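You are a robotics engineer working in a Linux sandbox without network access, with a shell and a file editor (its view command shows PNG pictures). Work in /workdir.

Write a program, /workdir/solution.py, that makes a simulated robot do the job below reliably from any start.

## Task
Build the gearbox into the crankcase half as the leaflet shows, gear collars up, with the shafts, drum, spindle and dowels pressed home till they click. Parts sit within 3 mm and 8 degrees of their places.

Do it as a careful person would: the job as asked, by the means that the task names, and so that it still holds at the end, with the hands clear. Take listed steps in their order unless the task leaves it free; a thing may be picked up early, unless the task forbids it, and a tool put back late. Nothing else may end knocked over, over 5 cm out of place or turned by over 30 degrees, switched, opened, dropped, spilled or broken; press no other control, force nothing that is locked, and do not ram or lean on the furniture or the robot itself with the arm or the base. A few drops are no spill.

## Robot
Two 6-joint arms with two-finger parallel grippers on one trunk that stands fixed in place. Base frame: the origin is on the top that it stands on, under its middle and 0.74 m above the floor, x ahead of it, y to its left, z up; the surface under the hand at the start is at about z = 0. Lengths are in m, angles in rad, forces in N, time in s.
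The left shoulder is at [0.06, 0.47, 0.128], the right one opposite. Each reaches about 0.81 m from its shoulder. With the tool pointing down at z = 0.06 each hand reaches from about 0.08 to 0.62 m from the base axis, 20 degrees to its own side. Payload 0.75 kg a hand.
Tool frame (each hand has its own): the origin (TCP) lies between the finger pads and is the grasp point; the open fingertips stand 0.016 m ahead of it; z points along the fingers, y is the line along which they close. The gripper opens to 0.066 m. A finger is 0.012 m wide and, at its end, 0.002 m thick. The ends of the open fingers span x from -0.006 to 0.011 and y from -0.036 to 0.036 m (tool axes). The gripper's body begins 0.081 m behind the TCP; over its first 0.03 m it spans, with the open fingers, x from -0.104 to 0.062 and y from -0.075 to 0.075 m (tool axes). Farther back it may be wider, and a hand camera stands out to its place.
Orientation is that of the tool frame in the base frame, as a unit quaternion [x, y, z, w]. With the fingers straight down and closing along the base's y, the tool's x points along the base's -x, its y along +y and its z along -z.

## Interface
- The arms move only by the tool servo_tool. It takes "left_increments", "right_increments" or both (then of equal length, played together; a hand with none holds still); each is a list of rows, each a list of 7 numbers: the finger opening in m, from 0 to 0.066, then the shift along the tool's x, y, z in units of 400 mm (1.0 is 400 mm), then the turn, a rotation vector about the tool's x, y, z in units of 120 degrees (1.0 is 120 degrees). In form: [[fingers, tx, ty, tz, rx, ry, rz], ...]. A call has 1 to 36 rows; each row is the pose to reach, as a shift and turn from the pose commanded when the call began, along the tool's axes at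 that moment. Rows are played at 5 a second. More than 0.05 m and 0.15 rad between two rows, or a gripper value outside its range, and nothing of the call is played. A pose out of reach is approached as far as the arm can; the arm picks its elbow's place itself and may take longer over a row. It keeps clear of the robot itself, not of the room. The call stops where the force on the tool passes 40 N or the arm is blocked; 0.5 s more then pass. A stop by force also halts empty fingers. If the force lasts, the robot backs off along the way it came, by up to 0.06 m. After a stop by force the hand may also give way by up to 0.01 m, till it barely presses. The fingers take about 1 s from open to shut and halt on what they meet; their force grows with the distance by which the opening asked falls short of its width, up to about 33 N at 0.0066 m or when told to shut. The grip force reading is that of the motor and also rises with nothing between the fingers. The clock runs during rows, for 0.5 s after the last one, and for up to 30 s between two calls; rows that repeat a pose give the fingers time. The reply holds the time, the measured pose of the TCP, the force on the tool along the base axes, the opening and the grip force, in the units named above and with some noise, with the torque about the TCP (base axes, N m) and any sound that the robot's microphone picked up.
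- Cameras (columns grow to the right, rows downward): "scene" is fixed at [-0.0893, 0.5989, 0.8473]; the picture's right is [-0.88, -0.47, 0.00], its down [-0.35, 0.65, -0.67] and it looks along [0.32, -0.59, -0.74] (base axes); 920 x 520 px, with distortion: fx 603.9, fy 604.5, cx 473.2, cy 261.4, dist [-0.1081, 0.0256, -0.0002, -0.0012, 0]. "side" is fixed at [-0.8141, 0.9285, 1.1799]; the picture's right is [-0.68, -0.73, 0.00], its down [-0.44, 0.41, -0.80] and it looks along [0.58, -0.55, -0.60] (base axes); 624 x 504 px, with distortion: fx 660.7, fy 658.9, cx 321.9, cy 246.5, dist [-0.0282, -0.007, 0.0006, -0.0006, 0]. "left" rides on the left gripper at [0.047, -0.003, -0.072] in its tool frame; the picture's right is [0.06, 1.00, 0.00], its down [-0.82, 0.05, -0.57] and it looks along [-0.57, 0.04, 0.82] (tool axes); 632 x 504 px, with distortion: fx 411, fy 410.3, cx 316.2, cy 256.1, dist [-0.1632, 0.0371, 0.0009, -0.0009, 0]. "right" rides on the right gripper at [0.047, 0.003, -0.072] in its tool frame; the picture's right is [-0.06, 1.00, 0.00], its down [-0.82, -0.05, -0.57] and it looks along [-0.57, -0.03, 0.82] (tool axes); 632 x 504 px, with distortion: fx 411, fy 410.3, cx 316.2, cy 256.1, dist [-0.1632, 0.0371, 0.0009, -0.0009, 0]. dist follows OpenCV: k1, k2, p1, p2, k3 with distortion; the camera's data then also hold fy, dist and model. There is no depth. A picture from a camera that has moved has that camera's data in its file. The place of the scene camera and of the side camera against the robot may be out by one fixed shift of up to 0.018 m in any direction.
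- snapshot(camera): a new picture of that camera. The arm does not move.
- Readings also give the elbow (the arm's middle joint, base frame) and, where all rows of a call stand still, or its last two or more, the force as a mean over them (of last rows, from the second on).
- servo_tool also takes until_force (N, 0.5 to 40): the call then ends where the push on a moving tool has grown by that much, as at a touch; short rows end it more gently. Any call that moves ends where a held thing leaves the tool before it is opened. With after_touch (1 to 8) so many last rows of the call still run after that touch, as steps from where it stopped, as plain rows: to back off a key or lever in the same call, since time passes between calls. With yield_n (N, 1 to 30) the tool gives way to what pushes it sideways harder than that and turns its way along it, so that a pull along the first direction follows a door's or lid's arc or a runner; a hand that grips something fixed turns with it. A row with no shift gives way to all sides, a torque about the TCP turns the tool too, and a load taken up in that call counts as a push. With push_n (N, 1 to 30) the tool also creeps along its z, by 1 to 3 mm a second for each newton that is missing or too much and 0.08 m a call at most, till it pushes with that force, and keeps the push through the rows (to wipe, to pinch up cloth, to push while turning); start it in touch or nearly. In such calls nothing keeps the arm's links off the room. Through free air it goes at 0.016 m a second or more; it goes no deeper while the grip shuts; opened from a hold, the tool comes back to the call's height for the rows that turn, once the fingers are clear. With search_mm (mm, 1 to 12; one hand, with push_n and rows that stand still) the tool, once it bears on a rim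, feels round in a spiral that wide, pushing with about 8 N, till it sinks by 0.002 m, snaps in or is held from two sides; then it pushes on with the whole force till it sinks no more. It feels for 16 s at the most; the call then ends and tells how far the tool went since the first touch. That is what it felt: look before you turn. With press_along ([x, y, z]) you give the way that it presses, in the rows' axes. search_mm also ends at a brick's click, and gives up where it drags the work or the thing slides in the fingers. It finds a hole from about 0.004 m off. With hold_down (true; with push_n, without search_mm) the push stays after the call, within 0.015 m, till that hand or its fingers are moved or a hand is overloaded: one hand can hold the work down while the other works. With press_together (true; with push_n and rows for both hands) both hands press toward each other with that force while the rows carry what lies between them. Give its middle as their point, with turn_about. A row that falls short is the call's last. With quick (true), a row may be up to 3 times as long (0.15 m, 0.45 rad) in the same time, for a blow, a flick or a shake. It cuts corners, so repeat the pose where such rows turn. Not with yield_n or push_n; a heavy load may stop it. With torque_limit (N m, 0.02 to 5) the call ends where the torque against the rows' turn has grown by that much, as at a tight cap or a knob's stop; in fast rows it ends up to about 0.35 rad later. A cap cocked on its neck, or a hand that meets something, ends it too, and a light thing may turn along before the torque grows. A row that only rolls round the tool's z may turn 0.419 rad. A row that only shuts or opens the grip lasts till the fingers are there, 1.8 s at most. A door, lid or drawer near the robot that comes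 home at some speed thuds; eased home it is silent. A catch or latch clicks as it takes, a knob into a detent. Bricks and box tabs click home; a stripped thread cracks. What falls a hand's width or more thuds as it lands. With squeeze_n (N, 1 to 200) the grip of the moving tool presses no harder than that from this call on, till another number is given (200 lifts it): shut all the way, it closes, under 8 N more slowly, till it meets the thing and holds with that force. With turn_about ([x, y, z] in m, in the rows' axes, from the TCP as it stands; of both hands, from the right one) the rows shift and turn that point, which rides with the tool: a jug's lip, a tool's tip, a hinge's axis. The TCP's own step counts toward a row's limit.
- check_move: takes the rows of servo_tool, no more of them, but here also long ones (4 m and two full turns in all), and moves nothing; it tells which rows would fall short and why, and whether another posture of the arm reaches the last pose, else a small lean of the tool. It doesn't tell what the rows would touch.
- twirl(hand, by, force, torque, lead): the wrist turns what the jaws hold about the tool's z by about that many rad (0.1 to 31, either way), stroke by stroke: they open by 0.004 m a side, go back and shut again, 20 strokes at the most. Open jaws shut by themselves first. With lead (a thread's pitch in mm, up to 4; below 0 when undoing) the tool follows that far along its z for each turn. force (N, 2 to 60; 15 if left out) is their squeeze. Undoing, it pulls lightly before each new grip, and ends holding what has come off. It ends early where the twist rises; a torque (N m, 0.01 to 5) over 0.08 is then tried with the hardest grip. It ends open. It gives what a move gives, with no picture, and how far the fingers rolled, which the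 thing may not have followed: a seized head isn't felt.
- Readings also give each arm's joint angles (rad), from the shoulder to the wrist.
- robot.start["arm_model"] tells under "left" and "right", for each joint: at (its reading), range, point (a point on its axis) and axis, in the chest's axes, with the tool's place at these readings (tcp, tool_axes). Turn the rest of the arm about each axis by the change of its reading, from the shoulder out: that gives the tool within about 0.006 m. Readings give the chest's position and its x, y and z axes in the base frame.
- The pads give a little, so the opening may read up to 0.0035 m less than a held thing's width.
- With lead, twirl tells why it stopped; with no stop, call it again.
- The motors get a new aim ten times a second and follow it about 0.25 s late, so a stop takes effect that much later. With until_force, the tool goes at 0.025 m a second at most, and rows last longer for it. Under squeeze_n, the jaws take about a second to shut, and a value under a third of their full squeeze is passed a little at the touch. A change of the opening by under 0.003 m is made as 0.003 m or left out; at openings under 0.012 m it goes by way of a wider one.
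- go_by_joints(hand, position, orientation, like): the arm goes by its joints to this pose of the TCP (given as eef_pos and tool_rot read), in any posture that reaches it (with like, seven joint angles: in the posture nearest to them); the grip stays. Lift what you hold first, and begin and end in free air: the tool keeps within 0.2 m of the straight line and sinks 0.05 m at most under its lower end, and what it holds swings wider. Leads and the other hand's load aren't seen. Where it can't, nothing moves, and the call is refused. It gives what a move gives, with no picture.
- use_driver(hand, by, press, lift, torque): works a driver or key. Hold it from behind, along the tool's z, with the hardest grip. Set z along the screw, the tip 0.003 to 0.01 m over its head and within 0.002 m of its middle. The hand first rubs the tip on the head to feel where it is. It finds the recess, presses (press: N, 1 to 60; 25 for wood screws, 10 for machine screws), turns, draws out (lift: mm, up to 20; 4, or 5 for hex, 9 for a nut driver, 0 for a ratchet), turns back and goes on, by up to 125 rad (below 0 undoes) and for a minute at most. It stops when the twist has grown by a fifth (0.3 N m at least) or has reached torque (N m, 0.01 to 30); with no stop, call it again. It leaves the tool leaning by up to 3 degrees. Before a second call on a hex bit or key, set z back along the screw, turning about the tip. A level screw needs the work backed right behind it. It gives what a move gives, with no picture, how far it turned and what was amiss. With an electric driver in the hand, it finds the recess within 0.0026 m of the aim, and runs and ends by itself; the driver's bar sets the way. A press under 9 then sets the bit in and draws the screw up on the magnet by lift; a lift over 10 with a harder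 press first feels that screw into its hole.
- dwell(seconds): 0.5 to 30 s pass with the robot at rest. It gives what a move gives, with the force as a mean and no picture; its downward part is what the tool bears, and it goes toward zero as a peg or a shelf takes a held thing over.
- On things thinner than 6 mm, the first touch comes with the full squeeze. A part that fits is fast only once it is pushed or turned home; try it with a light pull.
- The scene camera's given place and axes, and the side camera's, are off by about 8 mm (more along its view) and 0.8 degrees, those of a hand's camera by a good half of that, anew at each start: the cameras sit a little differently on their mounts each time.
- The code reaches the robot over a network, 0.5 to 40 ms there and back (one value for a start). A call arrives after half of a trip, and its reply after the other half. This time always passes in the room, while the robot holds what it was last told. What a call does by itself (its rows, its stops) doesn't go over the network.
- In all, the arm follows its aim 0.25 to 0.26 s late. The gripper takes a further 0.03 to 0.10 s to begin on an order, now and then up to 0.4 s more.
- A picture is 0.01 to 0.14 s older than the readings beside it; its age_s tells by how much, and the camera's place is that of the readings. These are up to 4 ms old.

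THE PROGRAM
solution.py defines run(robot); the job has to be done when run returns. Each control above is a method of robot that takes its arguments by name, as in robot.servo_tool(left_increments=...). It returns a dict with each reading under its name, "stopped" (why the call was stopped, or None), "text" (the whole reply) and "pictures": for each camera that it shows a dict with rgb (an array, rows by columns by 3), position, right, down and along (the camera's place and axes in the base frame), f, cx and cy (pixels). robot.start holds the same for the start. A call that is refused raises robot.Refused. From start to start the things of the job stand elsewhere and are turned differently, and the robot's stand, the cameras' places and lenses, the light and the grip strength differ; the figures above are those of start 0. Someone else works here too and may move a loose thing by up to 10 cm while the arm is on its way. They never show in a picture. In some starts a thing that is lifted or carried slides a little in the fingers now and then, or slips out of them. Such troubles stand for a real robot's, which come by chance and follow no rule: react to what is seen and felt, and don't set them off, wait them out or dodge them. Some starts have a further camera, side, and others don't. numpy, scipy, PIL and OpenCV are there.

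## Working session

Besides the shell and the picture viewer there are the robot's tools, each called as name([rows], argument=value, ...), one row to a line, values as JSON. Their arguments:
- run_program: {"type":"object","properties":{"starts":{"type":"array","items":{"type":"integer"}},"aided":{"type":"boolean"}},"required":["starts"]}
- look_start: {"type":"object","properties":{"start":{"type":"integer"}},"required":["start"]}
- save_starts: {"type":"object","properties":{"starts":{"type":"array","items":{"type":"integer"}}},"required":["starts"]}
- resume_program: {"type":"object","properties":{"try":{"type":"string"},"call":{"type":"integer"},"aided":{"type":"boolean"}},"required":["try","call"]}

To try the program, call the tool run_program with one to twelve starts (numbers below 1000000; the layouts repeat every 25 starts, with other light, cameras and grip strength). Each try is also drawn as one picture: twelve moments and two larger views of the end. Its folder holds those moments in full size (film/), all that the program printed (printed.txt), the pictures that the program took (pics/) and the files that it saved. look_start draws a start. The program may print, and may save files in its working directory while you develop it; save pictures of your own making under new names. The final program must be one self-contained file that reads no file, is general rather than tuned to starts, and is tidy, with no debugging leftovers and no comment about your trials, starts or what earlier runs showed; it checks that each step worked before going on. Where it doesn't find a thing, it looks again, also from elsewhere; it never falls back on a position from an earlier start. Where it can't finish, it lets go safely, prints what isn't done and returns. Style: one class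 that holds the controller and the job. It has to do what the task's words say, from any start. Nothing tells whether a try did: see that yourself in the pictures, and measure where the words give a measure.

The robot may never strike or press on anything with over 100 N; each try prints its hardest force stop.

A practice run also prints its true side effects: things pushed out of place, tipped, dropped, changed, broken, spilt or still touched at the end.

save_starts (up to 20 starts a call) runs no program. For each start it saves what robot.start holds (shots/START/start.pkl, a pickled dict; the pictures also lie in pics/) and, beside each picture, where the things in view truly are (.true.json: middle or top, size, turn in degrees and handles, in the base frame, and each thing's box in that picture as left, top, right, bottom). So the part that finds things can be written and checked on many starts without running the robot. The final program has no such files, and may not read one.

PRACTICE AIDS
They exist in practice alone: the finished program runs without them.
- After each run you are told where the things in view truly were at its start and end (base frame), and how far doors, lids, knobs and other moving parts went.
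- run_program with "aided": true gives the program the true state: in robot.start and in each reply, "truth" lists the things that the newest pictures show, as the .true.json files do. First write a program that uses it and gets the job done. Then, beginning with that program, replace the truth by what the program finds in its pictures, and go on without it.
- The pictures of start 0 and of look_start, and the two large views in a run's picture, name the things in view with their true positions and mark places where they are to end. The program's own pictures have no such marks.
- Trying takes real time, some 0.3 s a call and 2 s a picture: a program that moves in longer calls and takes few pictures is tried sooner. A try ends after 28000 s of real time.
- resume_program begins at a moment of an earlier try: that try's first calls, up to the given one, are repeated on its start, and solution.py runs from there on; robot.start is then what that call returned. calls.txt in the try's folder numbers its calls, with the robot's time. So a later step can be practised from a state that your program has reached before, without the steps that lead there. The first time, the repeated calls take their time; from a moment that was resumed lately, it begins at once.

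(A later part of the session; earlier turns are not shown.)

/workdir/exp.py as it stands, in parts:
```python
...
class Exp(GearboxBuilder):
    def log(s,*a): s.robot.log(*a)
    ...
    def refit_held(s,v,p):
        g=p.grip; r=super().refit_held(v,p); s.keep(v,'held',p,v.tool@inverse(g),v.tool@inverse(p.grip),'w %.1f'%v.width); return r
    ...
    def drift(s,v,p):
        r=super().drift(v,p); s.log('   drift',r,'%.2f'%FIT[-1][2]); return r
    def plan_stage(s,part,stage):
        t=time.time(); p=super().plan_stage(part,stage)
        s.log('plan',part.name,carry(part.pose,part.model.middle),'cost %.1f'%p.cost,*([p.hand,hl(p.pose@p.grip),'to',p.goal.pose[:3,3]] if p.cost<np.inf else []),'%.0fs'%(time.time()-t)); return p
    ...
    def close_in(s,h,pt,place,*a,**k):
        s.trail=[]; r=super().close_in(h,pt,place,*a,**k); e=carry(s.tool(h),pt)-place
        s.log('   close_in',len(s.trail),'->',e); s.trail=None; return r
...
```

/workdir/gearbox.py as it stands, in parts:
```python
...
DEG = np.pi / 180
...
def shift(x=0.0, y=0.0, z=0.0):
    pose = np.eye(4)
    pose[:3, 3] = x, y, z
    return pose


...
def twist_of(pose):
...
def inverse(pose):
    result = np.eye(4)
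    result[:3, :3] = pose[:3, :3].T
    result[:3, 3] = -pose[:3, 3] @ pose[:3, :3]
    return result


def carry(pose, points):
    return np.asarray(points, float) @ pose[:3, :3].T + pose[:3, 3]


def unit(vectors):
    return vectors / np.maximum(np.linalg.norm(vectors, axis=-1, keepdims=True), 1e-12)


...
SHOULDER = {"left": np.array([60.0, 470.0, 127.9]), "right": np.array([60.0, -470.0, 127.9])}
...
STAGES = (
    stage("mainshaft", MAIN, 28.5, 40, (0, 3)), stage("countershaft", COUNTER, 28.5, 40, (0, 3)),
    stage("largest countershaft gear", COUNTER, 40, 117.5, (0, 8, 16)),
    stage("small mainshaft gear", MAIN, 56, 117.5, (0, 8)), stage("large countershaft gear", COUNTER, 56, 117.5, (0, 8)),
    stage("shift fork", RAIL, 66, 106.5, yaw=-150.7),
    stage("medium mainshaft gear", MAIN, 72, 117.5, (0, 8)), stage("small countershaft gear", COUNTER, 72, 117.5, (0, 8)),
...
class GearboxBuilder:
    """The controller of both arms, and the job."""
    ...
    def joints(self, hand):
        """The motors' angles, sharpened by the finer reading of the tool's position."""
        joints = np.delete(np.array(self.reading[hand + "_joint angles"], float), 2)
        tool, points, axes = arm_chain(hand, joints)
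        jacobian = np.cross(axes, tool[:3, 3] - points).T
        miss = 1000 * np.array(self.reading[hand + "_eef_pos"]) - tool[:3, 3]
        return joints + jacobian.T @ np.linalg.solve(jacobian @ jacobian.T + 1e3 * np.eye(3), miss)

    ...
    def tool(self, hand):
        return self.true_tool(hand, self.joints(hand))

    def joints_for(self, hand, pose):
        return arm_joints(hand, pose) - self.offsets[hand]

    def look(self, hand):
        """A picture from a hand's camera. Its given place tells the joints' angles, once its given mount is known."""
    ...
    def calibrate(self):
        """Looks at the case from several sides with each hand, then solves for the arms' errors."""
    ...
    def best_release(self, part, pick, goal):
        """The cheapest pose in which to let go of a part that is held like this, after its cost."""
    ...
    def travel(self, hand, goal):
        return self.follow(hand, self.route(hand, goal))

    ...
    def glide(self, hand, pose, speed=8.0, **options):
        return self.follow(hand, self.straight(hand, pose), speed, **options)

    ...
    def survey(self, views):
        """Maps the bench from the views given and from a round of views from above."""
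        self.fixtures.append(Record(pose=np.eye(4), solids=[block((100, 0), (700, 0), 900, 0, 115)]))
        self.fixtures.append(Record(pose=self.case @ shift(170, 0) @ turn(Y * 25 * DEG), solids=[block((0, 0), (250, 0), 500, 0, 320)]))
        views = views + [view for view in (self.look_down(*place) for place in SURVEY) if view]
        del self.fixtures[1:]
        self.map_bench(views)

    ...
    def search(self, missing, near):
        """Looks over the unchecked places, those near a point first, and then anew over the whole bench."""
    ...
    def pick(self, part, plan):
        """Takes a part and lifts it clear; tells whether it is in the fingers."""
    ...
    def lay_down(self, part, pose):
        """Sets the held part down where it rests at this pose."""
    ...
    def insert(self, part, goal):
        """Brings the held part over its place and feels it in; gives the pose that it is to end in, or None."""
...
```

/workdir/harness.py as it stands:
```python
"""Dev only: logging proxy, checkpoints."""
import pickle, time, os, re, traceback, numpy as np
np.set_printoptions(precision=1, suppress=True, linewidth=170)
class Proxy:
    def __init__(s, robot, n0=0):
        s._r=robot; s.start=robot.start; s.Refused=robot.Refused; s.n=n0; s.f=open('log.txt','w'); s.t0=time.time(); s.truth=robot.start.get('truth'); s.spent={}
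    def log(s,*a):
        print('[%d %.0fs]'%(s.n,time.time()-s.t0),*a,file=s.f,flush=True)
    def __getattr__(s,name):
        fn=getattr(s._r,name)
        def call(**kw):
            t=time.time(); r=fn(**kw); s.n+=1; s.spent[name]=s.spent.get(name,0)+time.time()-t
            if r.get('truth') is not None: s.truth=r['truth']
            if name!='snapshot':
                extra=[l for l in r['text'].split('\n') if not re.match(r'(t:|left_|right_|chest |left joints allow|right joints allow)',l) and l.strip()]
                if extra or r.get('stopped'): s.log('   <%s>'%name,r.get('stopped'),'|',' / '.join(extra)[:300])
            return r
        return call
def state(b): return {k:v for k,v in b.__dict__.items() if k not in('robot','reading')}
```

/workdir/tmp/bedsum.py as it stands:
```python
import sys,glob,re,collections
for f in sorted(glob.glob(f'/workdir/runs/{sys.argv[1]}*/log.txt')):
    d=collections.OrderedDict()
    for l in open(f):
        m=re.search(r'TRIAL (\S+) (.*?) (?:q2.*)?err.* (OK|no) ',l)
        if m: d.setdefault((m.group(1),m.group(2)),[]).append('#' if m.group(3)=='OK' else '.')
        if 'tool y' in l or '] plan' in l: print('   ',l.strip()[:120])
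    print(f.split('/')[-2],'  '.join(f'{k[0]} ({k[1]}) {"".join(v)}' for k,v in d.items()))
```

```bash
cd /workdir; python tmp/bedsum.py 036; for s in 2 3 6 4; do echo == $s; grep -h "calib\|tool y\|plan " runs/036_start$s/log.txt | cut -c1-150;  grep -h TRIAL runs/036_start$s/log.txt | cut -c1-200 | head -30; done
```

```text
    [61 89s] plan countershaft [458.3 293.6  50. ] cost 3.1 left (60, 30) to [373.6 -39.1  28.5] 1s
    [75 105s] tool y . u -0.08385809661478383
036_start2 count (0 0 0 5) .##..##.#.#..#....##.#..##.#.#
    [62 88s] plan kick spindle [493.6 184.7  58. ] cost 3.1 left (10, 30) to [350.6 -79.1  28.4] 1s
    [75 103s] tool y . u 0.10267092259747218
036_start3 kick ( 0 0 0 5) ####.###..####.##...##.#......
    [61 94s] plan case dowel [524.2 -53.6   5. ] cost 16.0 left (-74, 35) to [319.8  20.1  45. ] 10s
    [78 112s] tool y . u -0.7544717250531301
036_start4 case ( 0 0 0 5) ..#...##......#...#.....#.#...
    [62 91s] plan countershaft [428.1 308.9  50. ] cost 3.0 left (60, 20) to [325.6 -36.4  28.5] 0s
    [80 108s] tool y . u -0.01442560066823837
036_start6 count (0 0 0 5) ###############...#...........
== 2
[34 38s] calib 16 rms 1.5224087529294006
[61 89s] plan countershaft [458.3 293.6  50. ] cost 3.1 left (60, 30) to [373.6 -39.1  28.5] 1s
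[75 105s] tool y . u -0.08385809661478383
[83 111s] TRIAL count 0 0 0 5 q2 1.28 err [0. 0.] p0 [-0.3  0.6  2.6] p1 [ 4.5 -0.1  0.5] p2 [ 4.5 -0.1  0.5] no F [2.3 1.5 5.7] slid 0.1
[93 117s] TRIAL count 0 0 0 5 q2 1.33 err [-0.  0.] p0 [-0.1 -0.1  3.5] p1 [ 0.5 -0.8 -4.8] p2 [ 0.  -0.7 -8. ] OK F [ 4.7 -1.6  2.5] slid 0.0
[104 125s] TRIAL count 0 0 0 5 q2 1.26 err [-0. -0.] p0 [-0.6  0.3  2.8] p1 [ 1.4 -0.5 -1.3] p2 [ 0.6 -0.7 -5.6] OK F [-1.1 -0.6  4. ] slid 2.5
[113 133s] TRIAL count 0 0 0 5 q2 1.20 err [ 0. -0.] p0 [0.3 0.5 4.6] p1 [ 2.9 -0.1 -0.7] p2 [ 3.1  0.2 -0.7] no F [ 4.5 -0.3  4.8] slid 1.5
[121 138s] TRIAL count 0 0 0 5 q2 1.23 err [ 0.2 -1.9] p0 [-0.2 -2.3  3.4] p1 [ 3.5 -3.4  0.1] p2 [ 3.5 -3.4  0.1] no F [ 8.1 -0.5  6.9] slid 1.5
[129 145s] TRIAL count 0 0 0 5 q2 1.26 err [1.  0.2] p0 [1.6 0.2 4.3] p1 [ 0.7 -0.7 -3.3] p2 [ 0.4 -0.5 -7. ] OK F [ 1.5 -1.5  2.1] slid 0.2
[141 154s] TRIAL count 0 0 0 5 q2 1.17 err [-0.7  1.2] p0 [-0.4  0.7  3.8] p1 [ 0.5 -0.6 -4. ] p2 [ 0.3 -0.6 -7.5] OK F [ 4.1 -0.9  1.2] slid 3.3
[153 162s] TRIAL count 0 0 0 5 q2 1.13 err [-0.8 -0.2] p0 [-1.1 -0.5  2.6] p1 [ 2.  -0.  -0.7] p2 [ 3.   0.1 -0.4] no F [-1.1 -0.8  4.6] slid 0.3
[161 168s] TRIAL count 0 0 0 5 q2 1.17 err [-1.5 -0.4] p0 [-1.8 -0.8  5.3] p1 [ 0.4 -0.2 -2.8] p2 [ 1.  -0.2 -6.3] OK F [ 9.6 -0.8  0. ] slid 0.7
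[174 176s] TRIAL count 0 0 0 5 q2 1.12 err [-1.2 -1. ] p0 [-1.   0.   3.7] p1 [ 1.6 -0.8 -0.8] p2 [ 2.9 -0.5 -1.2] no F [0.5 0.5 6.1] slid 0.9
[181 181s] TRIAL count 0 0 0 5 q2 1.20 err [ 1.  -0.9] p0 [ 1.  -1.4  5.4] p1 [ 0.7 -0.4 -3.2] p2 [ 0.9 -0.4 -6.2] OK F [ 3.7 -1.1  2.8] slid 1.9
[188 186s] TRIAL count 0 0 0 5 q2 1.25 err [-0.1  1.9] p0 [-0.3  2.   3.1] p1 [1.2 1.7 0.6] p2 [1.2 1.7 0.6] no F [ 8.9 -0.2  4.3] slid 0.1
[196 192s] TRIAL count 0 0 0 5 q2 1.20 err [1.8 0.9] p0 [2.3 0.7 3.9] p1 [5.1 0.7 0.3] p2 [5.1 0.7 0.3] no F [ 4.9 -1.7  8. ] slid 0.0
[209 200s] TRIAL count 0 0 0 5 q2 1.23 err [ 0.2 -0.9] p0 [-0.2 -0.3  4. ] p1 [ 0.9 -0.7 -3.4] p2 [ 1.1 -0.4 -6.8] OK F [2.9 0.9 1.6] slid 1.1
[218 206s] TRIAL count 0 0 0 5 q2 1.24 err [-1.4  1.9] p0 [-0.9  1.8  3.7] p1 [ 1.2  1.  -0.6] p2 [ 0.4  0.3 -1.2] no F [ 7.2 -0.5  5.5] slid 0.6
[230 213s] TRIAL count 0 0 0 5 q2 1.28 err [ 0.1 -1.5] p0 [-0.4 -3.3  3. ] p1 [ 3.3 -0.5  0.4] p2 [ 3.3 -0.5  0.4] no F [ 2.7 -0.2  2.2] slid 0.5
[242 220s] TRIAL count 0 0 0 5 q2 1.23 err [0.5 1.1] p0 [-0.   1.3  3.1] p1 [3.9 0.3 0.5] p2 [3.9 0.3 0.5] no F [-5.3  1.   4.3] slid 0.5
[254 227s] TRIAL count 0 0 0 5 q2 1.28 err [0.5 1.7] p0 [0.8 0.4 4.5] p1 [4.4 1.4 0.1] p2 [4.4 1.4 0.1] no F [ 5.5 -1.2  6.5] slid 0.5
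[264 235s] TRIAL count 0 0 0 5 q2 1.28 err [-1.8  0.1] p0 [-1.2  0.2  4.8] p1 [-0.2 -0.5 -3.4] p2 [ -1.   -0.1 -10.1] OK F [ 3.1 -0.1  2.6] slid 1.0
[275 243s] TRIAL count 0 0 0 5 q2 1.18 err [-0.2 -1.8] p0 [-0.7 -1.6  3.2] p1 [ 0.7 -0.5 -4.5] p2 [ 0.2 -0.8 -8.6] OK F [ 5.2 -2.2  1.6] slid 10.0
[283 250s] TRIAL count 0 0 0 5 q2 1.24 err [0.6 1.4] p0 [0.6 1.2 4.7] p1 [3.4 1.8 0.6] p2 [3.4 1.8 0.6] no F [ 7.3 -0.9  6.4] slid 1.3
[292 258s] TRIAL count 0 0 0 5 q2 1.22 err [ 0.4 -1. ] p0 [ 0.1 -1.3  3.7] p1 [ 1.3 -0.3 -4.3] p2 [  1.5  -0.5 -10.6] OK F [ 3.3 -0.6  1.6] slid 3.4
[304 266s] TRIAL count 0 0 0 5 q2 1.26 err [1.4 0. ] p0 [ 1.1 -0.7  3.5] p1 [5.  0.5 0.3] p2 [5.  0.5 0.3] no F [ 5.7 -0.1  5.1] slid 1.8
[316 273s] TRIAL count 0 0 0 5 q2 1.18 err [0. 1.] p0 [0.7 0.7 4.5] p1 [ 3.7 -0.1 -0.1] p2 [ 3.7 -0.1 -0.1] no F [ 2.1 -1.1  6.5] slid 0.9
[326 279s] TRIAL count 0 0 0 5 q2 1.23 err [-1.4  1.3] p0 [-1.2  1.3  3.5] p1 [ 0.5  0.3 -3. ] p2 [ 0.7  0.1 -4.5] OK F [10.  -1.1  1.8] slid 0.9
[335 287s] TRIAL count 0 0 0 5 q2 1.18 err [0.7 1.1] p0 [1.  1.  5.4] p1 [ 1.3 -0.2 -5.7] p2 [  0.4  -0.6 -10.2] OK F [ 2.5 -0.5  2. ] slid 2.2
[344 294s] TRIAL count 0 0 0 5 q2 1.09 err [-1.2  1.2] p0 [-1.4  1.4  2.8] p1 [ 1.1  0.9 -0.6] p2 [ 1.2  1.2 -0.6] no F [ 4.3 -0.6  1.3] slid 2.9
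[353 303s] TRIAL count 0 0 0 5 q2 1.10 err [-1.2 -1.7] p0 [-0.8 -1.7  3.3] p1 [ 0.1 -0.2 -4.5] p2 [ 0.1 -0.3 -8.5] OK F [ 5.3 -0.1  0.4] slid 0.0
[364 310s] TRIAL count 0 0 0 5 q2 1.12 err [1.4 1.4] p0 [1.5 2.  3.5] p1 [ 2.8  0.3 -0.3] p2 [ 2.8  0.3 -0.3] no F [9.7 0.  4. ] slid 0.7
[373 317s] TRIAL count 0 0 0 5 q2 1.10 err [ 1.5 -0.1] p0 [0.9 0.  2.5] p1 [ 1.  -0.7 -4.3] p2 [  0.3  -0.5 -10.1] OK F [-1.6  1.2  2.1] slid 0.7
== 3
[34 38s] calib 16 rms 0.9219816291616618
[62 88s] plan kick spindle [493.6 184.7  58. ] cost 3.1 left (10, 30) to [350.6 -79.1  28.4] 1s
[75 103s] tool y . u 0.10267092259747218
[82 108s] TRIAL kick  0 0 0 5 q2 1.10 err [0. 0.] p0 [-0.5 -0.1  4.2] p1 [ 1.2  0.1 -3.7] p2 [ 1.7 -0.1 -8.1] OK F [0.8 1.1 1.4] slid 0.1
[91 115s] TRIAL kick  0 0 0 5 q2 1.03 err [-0.  0.] p0 [ 0.2 -0.1  3.8] p1 [ 1.5 -0.  -2.2] p2 [ 0.8  0.2 -4.5] OK F [ 8.7  0.4 -0.7] slid 2.0
[99 121s] TRIAL kick  0 0 0 5 q2 1.07 err [-0. -0.] p0 [-0.   0.1  4.8] p1 [ 0.7  0.5 -5.3] p2 [ 0.7  0.1 -7.6] OK F [13.1  0.2  0.1] slid 0.1
[107 128s] TRIAL kick  0 0 0 5 q2 1.01 err [ 0. -0.] p0 [-0.4 -0.   5.3] p1 [ 0.9 -0.1 -4.4] p2 [  0.3   0.1 -11.2] OK F [5.  1.2 1.4] slid 1.2
[117 136s] TRIAL kick  0 0 0 5 q2 0.90 err [ 0.2 -1.9] p0 [ 0.  -1.9  3.3] p1 [ 0.7 -2.7 -0.7] p2 [ 0.7 -3.8 -1. ] no F [9.7 0.8 0.4] slid 3.2
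[125 143s] TRIAL kick  0 0 0 5 q2 0.91 err [1.  0.2] p0 [0.5 0.5 4.3] p1 [ 1.   0.6 -6. ] p2 [  0.4   0.7 -11.5] OK F [7.8 1.2 0.3] slid 0.1
[132 150s] TRIAL kick  0 0 0 5 q2 0.79 err [-0.7  1.2] p0 [-1.1  1.2  5.4] p1 [ 0.4  0.5 -1.6] p2 [ 0.5  0.2 -4.3] OK F [ 9.1  0.1 -1.7] slid 2.8
[140 156s] TRIAL kick  0 0 0 5 q2 0.79 err [-0.8 -0.2] p0 [-1.3 -0.3  4.7] p1 [ 0.8  0.2 -2.2] p2 [ 1.4  0.4 -5.5] OK F [16.5 -0.   1.2] slid 0.5
[148 162s] TRIAL kick  0 0 0 5 q2 0.75 err [-1.5 -0.4] p0 [-1.  -0.6  4. ] p1 [-0.3 -0.3 -2.1] p2 [-0.1 -0.4 -2.4] no F [17.5 -0.7  0.7] slid 1.3
[157 168s] TRIAL kick  0 0 0 5 q2 0.68 err [-1.2 -1. ] p0 [-1.1 -1.1  4.7] p1 [ 2.4 -0.9  3.1] p2 [ 2.4 -0.9  3.1] no F [ 9.1 -0.6  1. ] slid 0.4
[170 176s] TRIAL kick  0 0 0 5 q2 0.65 err [ 1.  -0.9] p0 [ 1.6 -0.9  7.1] p1 [ 2.4 -0.5 -2.4] p2 [  2.1  -0.  -11.5] OK F [13.2 -0.2  4.2] slid 0.1
[179 183s] TRIAL kick  0 0 0 5 q2 0.72 err [-0.1  1.9] p0 [-0.4  2.   3.5] p1 [ 0.2  1.  -2.1] p2 [ 1.2  0.5 -5.5] OK F [15.9  0.8  0.1] slid 0.9
[189 189s] TRIAL kick  0 0 0 5 q2 0.69 err [1.8 0.9] p0 [1.6 1.  3.8] p1 [ 1.   0.1 -6.1] p2 [  0.9   0.  -11.8] OK F [-0.7  0.2 -1.2] slid 1.1
[196 195s] TRIAL kick  0 0 0 5 q2 0.63 err [ 0.2 -0.9] p0 [ 0.6 -1.   4.8] p1 [ 0.6 -1.  -2.3] p2 [ 0.9 -0.  -4.6] OK F [19.9 -0.1  0.7] slid 1.4
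[203 200s] TRIAL kick  0 0 0 5 q2 0.49 err [-1.4  1.9] p0 [-1.7  1.8  2.8] p1 [ 0.6  1.7 -1.4] p2 [ 2.9  3.  -0.9] no F [19.8 -0.8  1. ] slid 1.0
[213 206s] TRIAL kick  0 0 0 5 q2 0.57 err [ 0.1 -1.5] p0 [-0.3 -1.5  1.9] p1 [ 0.7 -0.1 -2.5] p2 [  0.5   0.1 -11.7] OK F [ 9.9 -0.5 -2.2] slid 0.1
[226 215s] TRIAL kick  0 0 0 5 q2 0.50 err [0.5 1.1] p0 [-0.8  2.3  1.3] p1 [ 0.8 -0.  -7.9] p2 [  2.3   0.2 -11.8] OK F [12.8  0.5 -1. ] slid 1.1
[239 224s] TRIAL kick  0 0 0 5 q2 0.46 err [0.5 1.7] p0 [1.9 2.1 8.2] p1 [ 1.9  2.1 -1.3] p2 [ 4.6  2.6 -1. ] no F [12.2 -0.4  7. ] slid 0.7
[252 232s] TRIAL kick  0 0 0 5 q2 0.54 err [-1.8  0.1] p0 [-1.4 -0.  -0.2] p1 [-1.9  0.1 -0.7] p2 [-2.3  0.3 -0.9] no F [ 6.7 -0.7 -1. ] slid 0.4
[265 243s] TRIAL kick  0 0 0 5 q2 0.43 err [-0.2 -1.8] p0 [-1.  -3.4 -1.1] p1 [ 1.4 -2.4 -1.2] p2 [ 5.1 -2.5 -1.4] no F [11.9 -1.8  8.5] slid 0.0
[272 250s] TRIAL kick  0 0 0 5 q2 0.60 err [0.6 1.4] p0 [0.9 1.4 3.1] p1 [ 1.6  0.3 -3.3] p2 [ 2.3 -0.1 -7.8] OK F [19.4 -0.4 -0.6] slid 1.7
[280 256s] TRIAL kick  0 0 0 5 q2 0.65 err [ 0.4 -1. ] p0 [ 0.2 -1.1  2.5] p1 [ 1.  -0.4 -2.2] p2 [ 0.2 -0.2 -4.9] OK F [16.2 -0.9 -0.8] slid 0.1
[286 260s] TRIAL kick  0 0 0 5 q2 0.58 err [1.4 0. ] p0 [ 1.3 -0.3  1.5] p1 [ 2.5  0.2 -0.2] p2 [ 2.5  0.2 -0.2] no F [ 5.6 -0.3 -0.3] slid 2.5
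[299 269s] TRIAL kick  0 0 0 5 q2 0.56 err [0. 1.] p0 [ 0.4  0.3 -7.8] p1 [ -1.8   0.2 -11.2] p2 [ -1.9   0.2 -11.5] OK F [22.8  0.1  0.1] slid 0.0
[306 275s] TRIAL kick  0 0 0 5 q2 0.23 err [-1.4  1.3] p0 [-1.4  1.2  5.3] p1 [ 0.6  1.1 -0.8] p2 [-9.9  2.4 -0.7] no F [17.9 -0.5  0.6] slid 5.4
[320 283s] TRIAL kick  0 0 0 5 q2 0.24 err [0.7 1.1] p0 [-18.6   0.4   9.1] p1 [-18.3   0.    9.1] p2 [-18.3   0.    9.1] no F [-4.2  0.5  0. ] slid 0.2
[333 291s] TRIAL kick  0 0 0 5 q2 0.22 err [-1.2  1.2] p0 [-16.7  -3.   14.7] p1 [-15.9  -3.1  15.9] p2 [-15.9  -3.1  15.9] no F [ 1.  -0.5 -1.6] slid 0.1
[347 299s] TRIAL kick  0 0 0 5 q2 0.26 err [-1.2 -1.7] p0 [-17.8  -6.1  10.9] p1 [-17.5  -6.   10.5] p2 [-17.5  -6.   10.5] no F [-6.4 -1.7 -1.3] slid 0.1
[361 307s] TRIAL kick  0 0 0 5 q2 0.22 err [1.4 1.4] p0 [-16.8  -3.6  17.7] p1 [-17.6  -3.3  17.7] p2 [-17.6  -3.3  17.7] no F [-2.1 -0.9  0.3] slid 0.1
[375 315s] TRIAL kick  0 0 0 5 q2 0.25 err [ 1.5 -0.1] p0 [-18.8  -3.7  12.8] p1 [-18.4  -3.7  12.7] p2 [-18.4  -3.7  12.7] no F [-5.1  1.  -0.1] slid 0.0
== 6
[34 39s] calib 16 rms 1.7796132806629081
[62 91s] plan countershaft [428.1 308.9  50. ] cost 3.0 left (60, 20) to [325.6 -36.4  28.5] 0s
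[80 108s] tool y . u -0.01442560066823837
[87 114s] TRIAL count 0 0 0 5 q2 1.22 err [0. 0.] p0 [-0.6 -0.   3.1] p1 [ 1.1 -0.7 -2.5] p2 [ 1.1 -0.8 -7.2] OK F [ 2.3 -0.3  2.3] slid 0.1
[95 120s] TRIAL count 0 0 0 5 q2 1.17 err [-0.  0.] p0 [0.6 0.  5.3] p1 [ 2.  -0.  -1.1] p2 [ 0.9 -1.  -6.7] OK F [ 4.4 -1.5  5.2] slid 1.6
[104 128s] TRIAL count 0 0 0 5 q2 1.15 err [-0. -0.] p0 [-0.1 -0.5  4.5] p1 [ 1.2 -0.7 -4.4] p2 [ 0.9 -0.7 -9.5] OK F [ 7.8 -0.  -0.6] slid 0.9
[113 136s] TRIAL count 0 0 0 5 q2 1.09 err [ 0. -0.] p0 [-0.1  0.1  3.8] p1 [ 1.2 -0.3 -3.3] p2 [ 1.1 -0.3 -8.3] OK F [6.6 0.6 0.2] slid 1.7
[121 142s] TRIAL count 0 0 0 5 q2 1.07 err [ 0.2 -1.9] p0 [-0.2 -2.3  4. ] p1 [ 0.7 -1.  -2.2] p2 [ 0.4 -1.  -6. ] OK F [ 5.9 -0.2  0.8] slid 0.5
[132 150s] TRIAL count 0 0 0 5 q2 1.06 err [1.  0.2] p0 [1.2 0.4 2.9] p1 [ 0.9 -0.6 -5.3] p2 [  0.5  -0.7 -10.2] OK F [13.4  0.6 -1.2] slid 0.7
[142 158s] TRIAL count 0 0 0 5 q2 0.93 err [-0.7  1.2] p0 [-0.4  1.2  3.6] p1 [ 1.  -0.4 -4.2] p2 [ 0.7 -0.4 -9. ] OK F [ 9.4 -0.8  0.4] slid 3.2
[149 164s] TRIAL count 0 0 0 5 q2 0.90 err [-0.8 -0.2] p0 [-1.5 -0.2  3.8] p1 [ 0.3 -0.5 -4.9] p2 [ 0.6 -0.4 -9. ] OK F [11.6  0.6  1. ] slid 0.4
[158 170s] TRIAL count 0 0 0 5 q2 0.87 err [-1.5 -0.4] p0 [-1.3  0.1  5.2] p1 [-0.  -0.6 -5. ] p2 [-0.2 -0.9 -8.6] OK F [15.2  0.2  1.2] slid 0.7
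[166 177s] TRIAL count 0 0 0 5 q2 0.74 err [-1.2 -1. ] p0 [-0.8 -1.3  5.4] p1 [ 0.3 -1.  -0.9] p2 [ 0.6 -0.5 -5.2] OK F [ 1.   1.2 -1.3] slid 2.6
[176 184s] TRIAL count 0 0 0 5 q2 0.72 err [ 1.  -0.9] p0 [ 0.5 -1.   2.8] p1 [ 0.2 -0.2 -6.6] p2 [  0.4  -0.1 -10.3] OK F [10.4 -0.7  0.9] slid 0.1
[183 189s] TRIAL count 0 0 0 5 q2 0.64 err [-0.1  1.9] p0 [0.2 1.6 5.3] p1 [ 0.6  1.3 -0.5] p2 [ 0.2  0.2 -4.7] OK F [17.  -0.8  2.1] slid 1.9
[192 196s] TRIAL count 0 0 0 5 q2 0.62 err [1.8 0.9] p0 [2.1 1.3 3.1] p1 [ 0.1 -0.4 -5.6] p2 [  0.2  -0.5 -10.5] OK F [-9.5  1.5 -3.4] slid 0.2
[205 205s] TRIAL count 0 0 0 5 q2 0.56 err [ 0.2 -0.9] p0 [-0.8 -1.7  6.8] p1 [-0.4 -0.3 -5.8] p2 [  0.2  -0.3 -10.6] OK F [12.4  0.4  0. ] slid 1.0
[218 213s] TRIAL count 0 0 0 5 q2 0.47 err [-1.4  1.9] p0 [-2.7  1.6  1.8] p1 [  0.    0.2 -10.9] p2 [  0.5  -0.3 -11.3] OK F [19.7 -1.4  1.7] slid 0.7
[230 219s] TRIAL count 0 0 0 5 q2 0.22 err [ 0.1 -1.5] p0 [-4.9 -0.3  9.3] p1 [-4.5 -0.4  9.4] p2 [-4.5 -0.4  9.4] no F [ 0.4  0.  -2.6] slid 2.5
[241 226s] TRIAL count 0 0 0 5 q2 0.44 err [0.5 1.1] p0 [-0.1  1.3  2.8] p1 [ 1.3 -0.4 -1.4] p2 [ 1.6 -0.5 -1.2] no F [17.  -0.5  2.8] slid 2.5
[253 234s] TRIAL count 0 0 0 5 q2 0.37 err [0.5 1.7] p0 [-0.6  2.2 13.1] p1 [ 2.4  1.8 -0.2] p2 [ 2.4  1.8 -0.2] no F [ 9.3 -0.1  8.1] slid 0.3
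[260 240s] TRIAL count 0 0 0 5 q2 0.53 err [-1.8  0.1] p0 [-1.9  0.4  2.7] p1 [ -0.9  -0.3 -11.5] p2 [ -0.3  -0.3 -11.5] OK F [17.1  0.2  3.9] slid 0.6
[272 249s] TRIAL count 0 0 0 5 q2 0.51 err [-0.2 -1.8] p0 [ 0.9 -1.9 11.2] p1 [ 3.  -0.9  1.7] p2 [ 3.  -0.9  1.7] no F [-3.1 -0.4 -1.4] slid 1.1
[284 256s] TRIAL count 0 0 0 5 q2 0.24 err [0.6 1.4] p0 [-0.6  0.5  5.8] p1 [0.1 1.6 6.4] p2 [0.1 1.6 6.4] no F [-3.2 -1.3  0.5] slid 0.1
[296 264s] TRIAL count 0 0 0 5 q2 0.25 err [ 0.4 -1. ] p0 [-1.3 -0.8 16.8] p1 [ 0.2 -1.  20.5] p2 [ 0.2 -1.  20.5] no F [-5.6  0.2  0.2] slid 0.1
[308 270s] TRIAL count 0 0 0 5 q2 0.22 err [1.4 0. ] p0 [-4.   0.3 14.2] p1 [-3.2  0.2 12.9] p2 [-3.2  0.2 12.9] no F [-1.2 -0.4  1.3] slid 0.2
[319 276s] TRIAL count 0 0 0 5 q2 0.25 err [0. 1.] p0 [0.2 0.6 5.3] p1 [0.3 0.4 5.3] p2 [0.3 0.4 5.3] no F [-4.5  1.1  0.2] slid 1.3
[331 283s] TRIAL count 0 0 0 5 q2 0.21 err [-1.4  1.3] p0 [-4.8 -1.2 13.3] p1 [-4.5 -0.9 11.7] p2 [-4.5 -0.9 11.7] no F [-0.8 -0.2  1.3] slid 0.3
[343 290s] TRIAL count 0 0 0 5 q2 0.29 err [0.7 1.1] p0 [-6.7  0.3 10.9] p1 [-2.7  0.5  9.5] p2 [-2.7  0.5  9.5] no F [-1.4 -0.2  0.3] slid 0.4
[355 296s] TRIAL count 0 0 0 5 q2 0.24 err [-1.2  1.2] p0 [-8.1 -0.1 14.2] p1 [-5.6 -0.6 12.2] p2 [-5.6 -0.6 12.2] no F [-4.   0.8  0.3] slid 0.2
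[367 303s] TRIAL count 0 0 0 5 q2 0.23 err [-1.2 -1.7] p0 [-8.7 -4.2 10. ] p1 [-8.7 -4.2  9.9] p2 [-8.7 -4.2  9.9] no F [-3.4  0.3  0.9] slid 0.2
[379 309s] TRIAL count 0 0 0 5 q2 0.21 err [1.4 1.4] p0 [-6.5 -5.7 16.1] p1 [-5.6 -5.1 16.4] p2 [-5.6 -5.1 16.4] no F [ 0.4 -0.5 -4.2] slid 0.1
[391 315s] TRIAL count 0 0 0 5 q2 0.22 err [ 1.5 -0.1] p0 [-6.8 -1.6 10.8] p1 [-5.4 -1.8  9.4] p2 [-5.4 -1.8  9.4] no F [-2.8  0.3  0.8] slid 0.2
== 4
[34 38s] calib 15 rms 1.2302135662482574
[61 94s] plan case dowel [524.2 -53.6   5. ] cost 16.0 left (-74, 35) to [319.8  20.1  45. ] 10s
[78 112s] tool y . u -0.7544717250531301
[85 118s] TRIAL case  0 0 0 5 q2 1.77 err [0. 0.] p0 [0.1 0.6 3. ] p1 [ 3.2  0.6 -0.1] p2 [ 3.2  0.6 -0.1] no F [-0.2  0.9  5.1] slid 0.1
[96 124s] TRIAL case  0 0 0 5 q2 1.79 err [-0.  0.] p0 [-0.3  0.3  2.9] p1 [ 1.6 -0.2 -0.3] p2 [ 1.6 -0.2 -0.3] no F [-4.1  0.7  5.9] slid 0.1
[104 131s] TRIAL case  0 0 0 5 q2 1.79 err [-0. -0.] p0 [-0.3 -0.4  4.8] p1 [ 0.5  0.6 -3.2] p2 [ 0.2  0.3 -7.2] OK F [1.6 0.2 2.9] slid 0.1
[116 139s] TRIAL case  0 0 0 5 q2 1.76 err [ 0. -0.] p0 [-0.4 -0.2  3.1] p1 [ 1.1 -0.5 -0.8] p2 [ 2.5 -0.8 -0.4] no F [-5.1 -0.3  6.1] slid 0.6
[125 145s] TRIAL case  0 0 0 5 q2 1.78 err [ 0.2 -1.9] p0 [-0.  -1.8  2.7] p1 [ 3.9 -1.4  0.3] p2 [ 3.9 -1.4  0.3] no F [-0.5 -0.1  2.8] slid 0.8
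[137 153s] TRIAL case  0 0 0 5 q2 1.79 err [1.  0.2] p0 [1.4 0.1 3.8] p1 [ 2.6 -0.2  0.1] p2 [ 2.6 -0.2  0.1] no F [-5.6 -0.5  6. ] slid 0.3
[147 162s] TRIAL case  0 0 0 5 q2 1.79 err [-0.7  1.2] p0 [-0.9  1.6  1.5] p1 [ 0.1  1.  -0.9] p2 [ 0.3  0.6 -5. ] OK F [0.2 1.4 4.7] slid 0.2
[155 169s] TRIAL case  0 0 0 5 q2 1.78 err [-0.8 -0.2] p0 [-1.3 -0.5  5.5] p1 [-0.1  0.7 -3.4] p2 [-0.1  0.7 -7.3] OK F [2.  0.1 3.7] slid 1.1
[163 175s] TRIAL case  0 0 0 5 q2 1.81 err [-1.5 -0.4] p0 [-1.2 -0.5  4.6] p1 [0.1 0.5 0.1] p2 [0.1 0.5 0.1] no F [1.1 0.2 6.2] slid 0.5
[171 181s] TRIAL case  0 0 0 5 q2 1.80 err [-1.2 -1. ] p0 [-0.9 -1.   4. ] p1 [-0.4 -1.1  1.4] p2 [-0.4 -1.1  1.4] no F [-0.1  0.4  7.7] slid 0.3
[182 189s] TRIAL case  0 0 0 5 q2 1.77 err [ 1.  -0.9] p0 [ 1.3 -1.3  3.3] p1 [ 4.  -1.9  1.3] p2 [ 4.  -1.9  1.3] no F [-2.7 -1.1  5.7] slid 0.3
[193 196s] TRIAL case  0 0 0 5 q2 1.77 err [-0.1  1.9] p0 [-0.4  1.9  2.6] p1 [1.2 1.2 0.4] p2 [1.2 1.2 0.4] no F [-6.4 -2.2  6.6] slid 0.2
[200 202s] TRIAL case  0 0 0 5 q2 1.78 err [1.8 0.9] p0 [2.4 0.6 5.1] p1 [1.8 1.  1. ] p2 [1.8 1.  1. ] no F [-1.2  0.9  8.4] slid 0.2
[207 207s] TRIAL case  0 0 0 5 q2 1.80 err [ 0.2 -0.9] p0 [-0.2 -0.7  4.9] p1 [0.8 0.8 0.4] p2 [0.8 0.8 0.4] no F [-2.7  3.4  8.9] slid 0.2
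[217 214s] TRIAL case  0 0 0 5 q2 1.77 err [-1.4  1.9] p0 [-1.6  2.3  2.7] p1 [-0.2  1.1 -4. ] p2 [ 0.   1.  -6.5] OK F [1.5 0.3 4.2] slid 0.3
[226 220s] TRIAL case  0 0 0 5 q2 1.79 err [ 0.1 -1.5] p0 [ 0.1 -2.   3.6] p1 [ 1.3 -2.8  1.9] p2 [ 1.3 -2.8  1.9] no F [-5.  -0.   9.4] slid 0.9
[238 228s] TRIAL case  0 0 0 5 q2 1.75 err [0.5 1.1] p0 [0.6 1.5 3. ] p1 [4.4 2.7 2. ] p2 [4.4 2.7 2. ] no F [-0.8  1.3  5.1] slid 0.5
[249 234s] TRIAL case  0 0 0 5 q2 1.76 err [0.5 1.7] p0 [0.1 2.1 3.2] p1 [4.  2.3 1.8] p2 [4.  2.3 1.8] no F [-1.3  0.4  6.5] slid 0.1
[257 240s] TRIAL case  0 0 0 5 q2 1.77 err [-1.8  0.1] p0 [-1.2  0.2  5.5] p1 [-0.6  1.  -2.2] p2 [-0.7  0.9 -5.8] OK F [ 2.5 -0.2  3.5] slid 0.1
[269 251s] TRIAL case  0 0 0 5 q2 1.79 err [-0.2 -1.8] p0 [ 0.  -0.2  3.7] p1 [ 2.7 -1.   3.8] p2 [ 2.7 -1.   3.8] no F [-2.   2.2  9.8] slid 0.7
[281 258s] TRIAL case  0 0 0 5 q2 1.76 err [0.6 1.4] p0 [0.9 2.3 4.4] p1 [ 3.  -0.5  3.9] p2 [ 3.  -0.5  3.9] no F [-0.3  1.8 11.8] slid 0.8
[290 264s] TRIAL case  0 0 0 5 q2 1.78 err [ 0.4 -1. ] p0 [ 0.3 -1.2  4.3] p1 [ 1.6 -2.8  2.9] p2 [ 1.6 -2.8  2.9] no F [-2.8 -0.3 10.3] slid 3.0
[297 269s] TRIAL case  0 0 0 5 q2 1.81 err [1.4 0. ] p0 [0.9 0.1 4.5] p1 [1.9 0.1 1.4] p2 [1.9 0.1 1.4] no F [-4.1  1.   8.7] slid 1.3
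[308 276s] TRIAL case  0 0 0 5 q2 1.82 err [0. 1.] p0 [0.2 1.4 3.5] p1 [3.8 1.4 1.9] p2 [3.8 1.4 1.9] no F [-1.8  0.8  6.1] slid 1.0
[316 282s] TRIAL case  0 0 0 5 q2 1.84 err [-1.4  1.3] p0 [-1.7  0.8  5.2] p1 [-0.5  1.2 -1.5] p2 [-0.3  1.2 -6.1] OK F [ 2.  -0.5  3.4] slid 0.2
[325 288s] TRIAL case  0 0 0 5 q2 1.83 err [0.7 1.1] p0 [1.3 1.2 3.9] p1 [2.4 1.3 1.4] p2 [2.4 1.3 1.4] no F [-2.9 -0.2  7.8] slid 0.3
[334 295s] TRIAL case  0 0 0 5 q2 1.83 err [-1.2  1.2] p0 [-0.8  1.4  4.2] p1 [-0.6  0.9 -2.1] p2 [-0.4  0.9 -6.1] OK F [ 1.4 -1.   4. ] slid 0.2
[344 303s] TRIAL case  0 0 0 5 q2 1.84 err [-1.2 -1.7] p0 [-1.2 -1.7  3.6] p1 [ 0.7 -1.6  1.6] p2 [ 0.7 -1.6  1.6] no F [-2.7 -1.   7.3] slid 0.1
[352 308s] TRIAL case  0 0 0 5 q2 1.83 err [1.4 1.4] p0 [1.5 1.3 4.5] p1 [1.7 0.7 1. ] p2 [1.7 0.7 1. ] no F [-2.9  0.3  9.6] slid 0.1
[360 314s] TRIAL case  0 0 0 5 q2 1.82 err [ 1.5 -0.1] p0 [2.  0.  4.5] p1 [3.7 0.1 1.5] p2 [3.7 0.1 1.5] no F [-2.3 -1.9  7.5] slid 0.5
```

```bash
cd /workdir; cat tmp/bedsum.py; cat > bed.py <<'EOF'
"""Dev: insertion testbed."""
from exp import *
class Bed(Exp):
    def slide(s,*a,**k): return GearboxBuilder.slide(s,*a,**k)
    def trial(s,part,goal,name,path,err):
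        hand=part.hand; _,release=s.best_release(part,part,goal)
        if release is None or s.joints_for(hand,release@part.grip)[2]<0.65: s.log('no release'); return None
        mouth=shift(z=goal.entry-release[2,3])@release; m=mouth[:3,3]
        u=unit((m-SHOULDER[hand])*[1,1,0])
        s.glide(hand,shift(z=15)@mouth@part.grip,5)
        view=s.look(hand); g0=part.grip; GearboxBuilder.refit_held(s,view,part); slid=twist_of(g0@inverse(part.grip))
        foot,place=inverse(part.grip)[:3,3],m+GearboxBuilder.drift(s,view,m)
        M=np.array([u,np.cross(Z,u),Z]); aim=place+M.T@np.r_[err,0]
        at=lambda: M@(carry(s.tool(hand),foot)-place)
        GearboxBuilder.close_in(s,hand,foot,aim+path[0][0]*u+Z*3.5,0.7,2.0); p0=at()
        s.slide(hand,foot,[aim+r*u+Z*z for r,z in path],1.2,touching=True); p1=at(); F=s.reading[hand+'_wrist_force']
        p2=p1
        if -4<p1[2]<-0.3:
            here=carry(s.tool(hand),foot)
            s.glide(hand,shift(*(here-m-Z*5))@mouth@part.grip,1.5,touching=True); p2=at()
        ok=p2[2]<-4
        s.log('TRIAL',part.name[:5],name,'q2 %.2f'%s.joints(hand)[2],'err',np.array(err),'p0',p0,'p1',p1,'p2',p2,'OK' if ok else 'no','F',M@F,'slid %.1f %.1f'%(np.linalg.norm(slid[:3]),np.linalg.norm(slid[3:])/DEG))
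        s.glide(hand,shift(z=18-p2[2])@s.tool(hand),5)
        return ok
def bed(robot,stages,variants,n):
    b=Bed(Proxy(robot)); rng=np.random.default_rng(int(os.getcwd().split('start')[-1]))
    try:
        b.survey(b.calibrate())
        for k in stages:
            part,stage=b.parts[k],STAGES[k]
            for _ in range(4):
                b.search(lambda: part.pose is None,b.case[:3,3]*[1,1,0])
                plan=b.plan_stage(part,stage)
                if b.pick(part,plan):
                    if plan.goal.entry is None: b.lay_down(part,plan.goal.pose)
                    else: break
            goal=plan.goal; hand=part.hand; _,release=b.best_release(part,part,goal)
            mouth=shift(z=goal.entry-release[2,3])@release
            b.travel(hand,shift(z=35)@mouth@part.grip); b.refit_held(b.look(hand),part)
            u=unit((mouth[:3,3]-SHOULDER[hand])*[1,1,0]); b.log('tool y . u',(mouth@part.grip)[:3,1]@u)
            for i in range(n):
                err=rng.uniform(-1,1,size=2)*[2,1.5]
                if any(b.trial(part,goal,name,path,err) is None for name,path in variants.items()): break
            b.glide(hand,shift(z=20)@b.tool(hand)); b.lay_down(part,part.pose)
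    except Exception:
        b.log(traceback.format_exc()); print(traceback.format_exc()[-600:])
EOF
cat > tmp/bedsum.py <<'EOF'
import sys,glob,re,collections
tot=collections.defaultdict(list)
for f in sorted(glob.glob('runs/%s_*/log.txt'%sys.argv[1])):
    d=collections.defaultdict(list)
    for l in open(f):
        if 'TRIAL' in l:
            w=l.split('TRIAL')[1].split(); d[w[0],w[1]].append(' OK ' in l); tot[w[1]].append(' OK ' in l)
        elif 'tool y' in l or 'plan ' in l or 'no release' in l or 'Error' in l: print('   ',l.strip()[:120])
    for k,v in d.items(): print(f.split('/')[1],*k,''.join('.#'[x] for x in v))
for k,v in tot.items(): print(k,sum(v),len(v))
EOF
cat > solution.py <<'EOF'
import sys; sys.path.insert(0,'/workdir')
from bed import *
def run(robot):
    V={'A':[(-1,-5)],'B':[(0,-3),(-5,-4),(0,-5)],'C':[(0,-2.5),(-4,-3),(1,-3.5),(-4,-4.5),(0,-5)],'D':[(0,0),(-3,-5),(-1,-6)]}
    k=int(os.getcwd().split('start')[-1])
    bed(robot,{2:[1],3:[13],5:[0],6:[5],9:[13],8:[14],4:[17],7:[16]}[k],V,10)
EOF
```

```text
import sys,glob,re,collections
for f in sorted(glob.glob(f'/workdir/runs/{sys.argv[1]}*/log.txt')):
    d=collections.OrderedDict()
    for l in open(f):
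        m=re.search(r'TRIAL (\S+) (.*?) (?:q2.*)?err.* (OK|no) ',l)
        if m: d.setdefault((m.group(1),m.group(2)),[]).append('#' if m.group(3)=='OK' else '.')
        if 'tool y' in l or '] plan' in l: print('   ',l.strip()[:120])
    print(f.split('/')[-2],'  '.join(f'{k[0]} ({k[1]}) {"".join(v)}' for k,v in d.items()))
```

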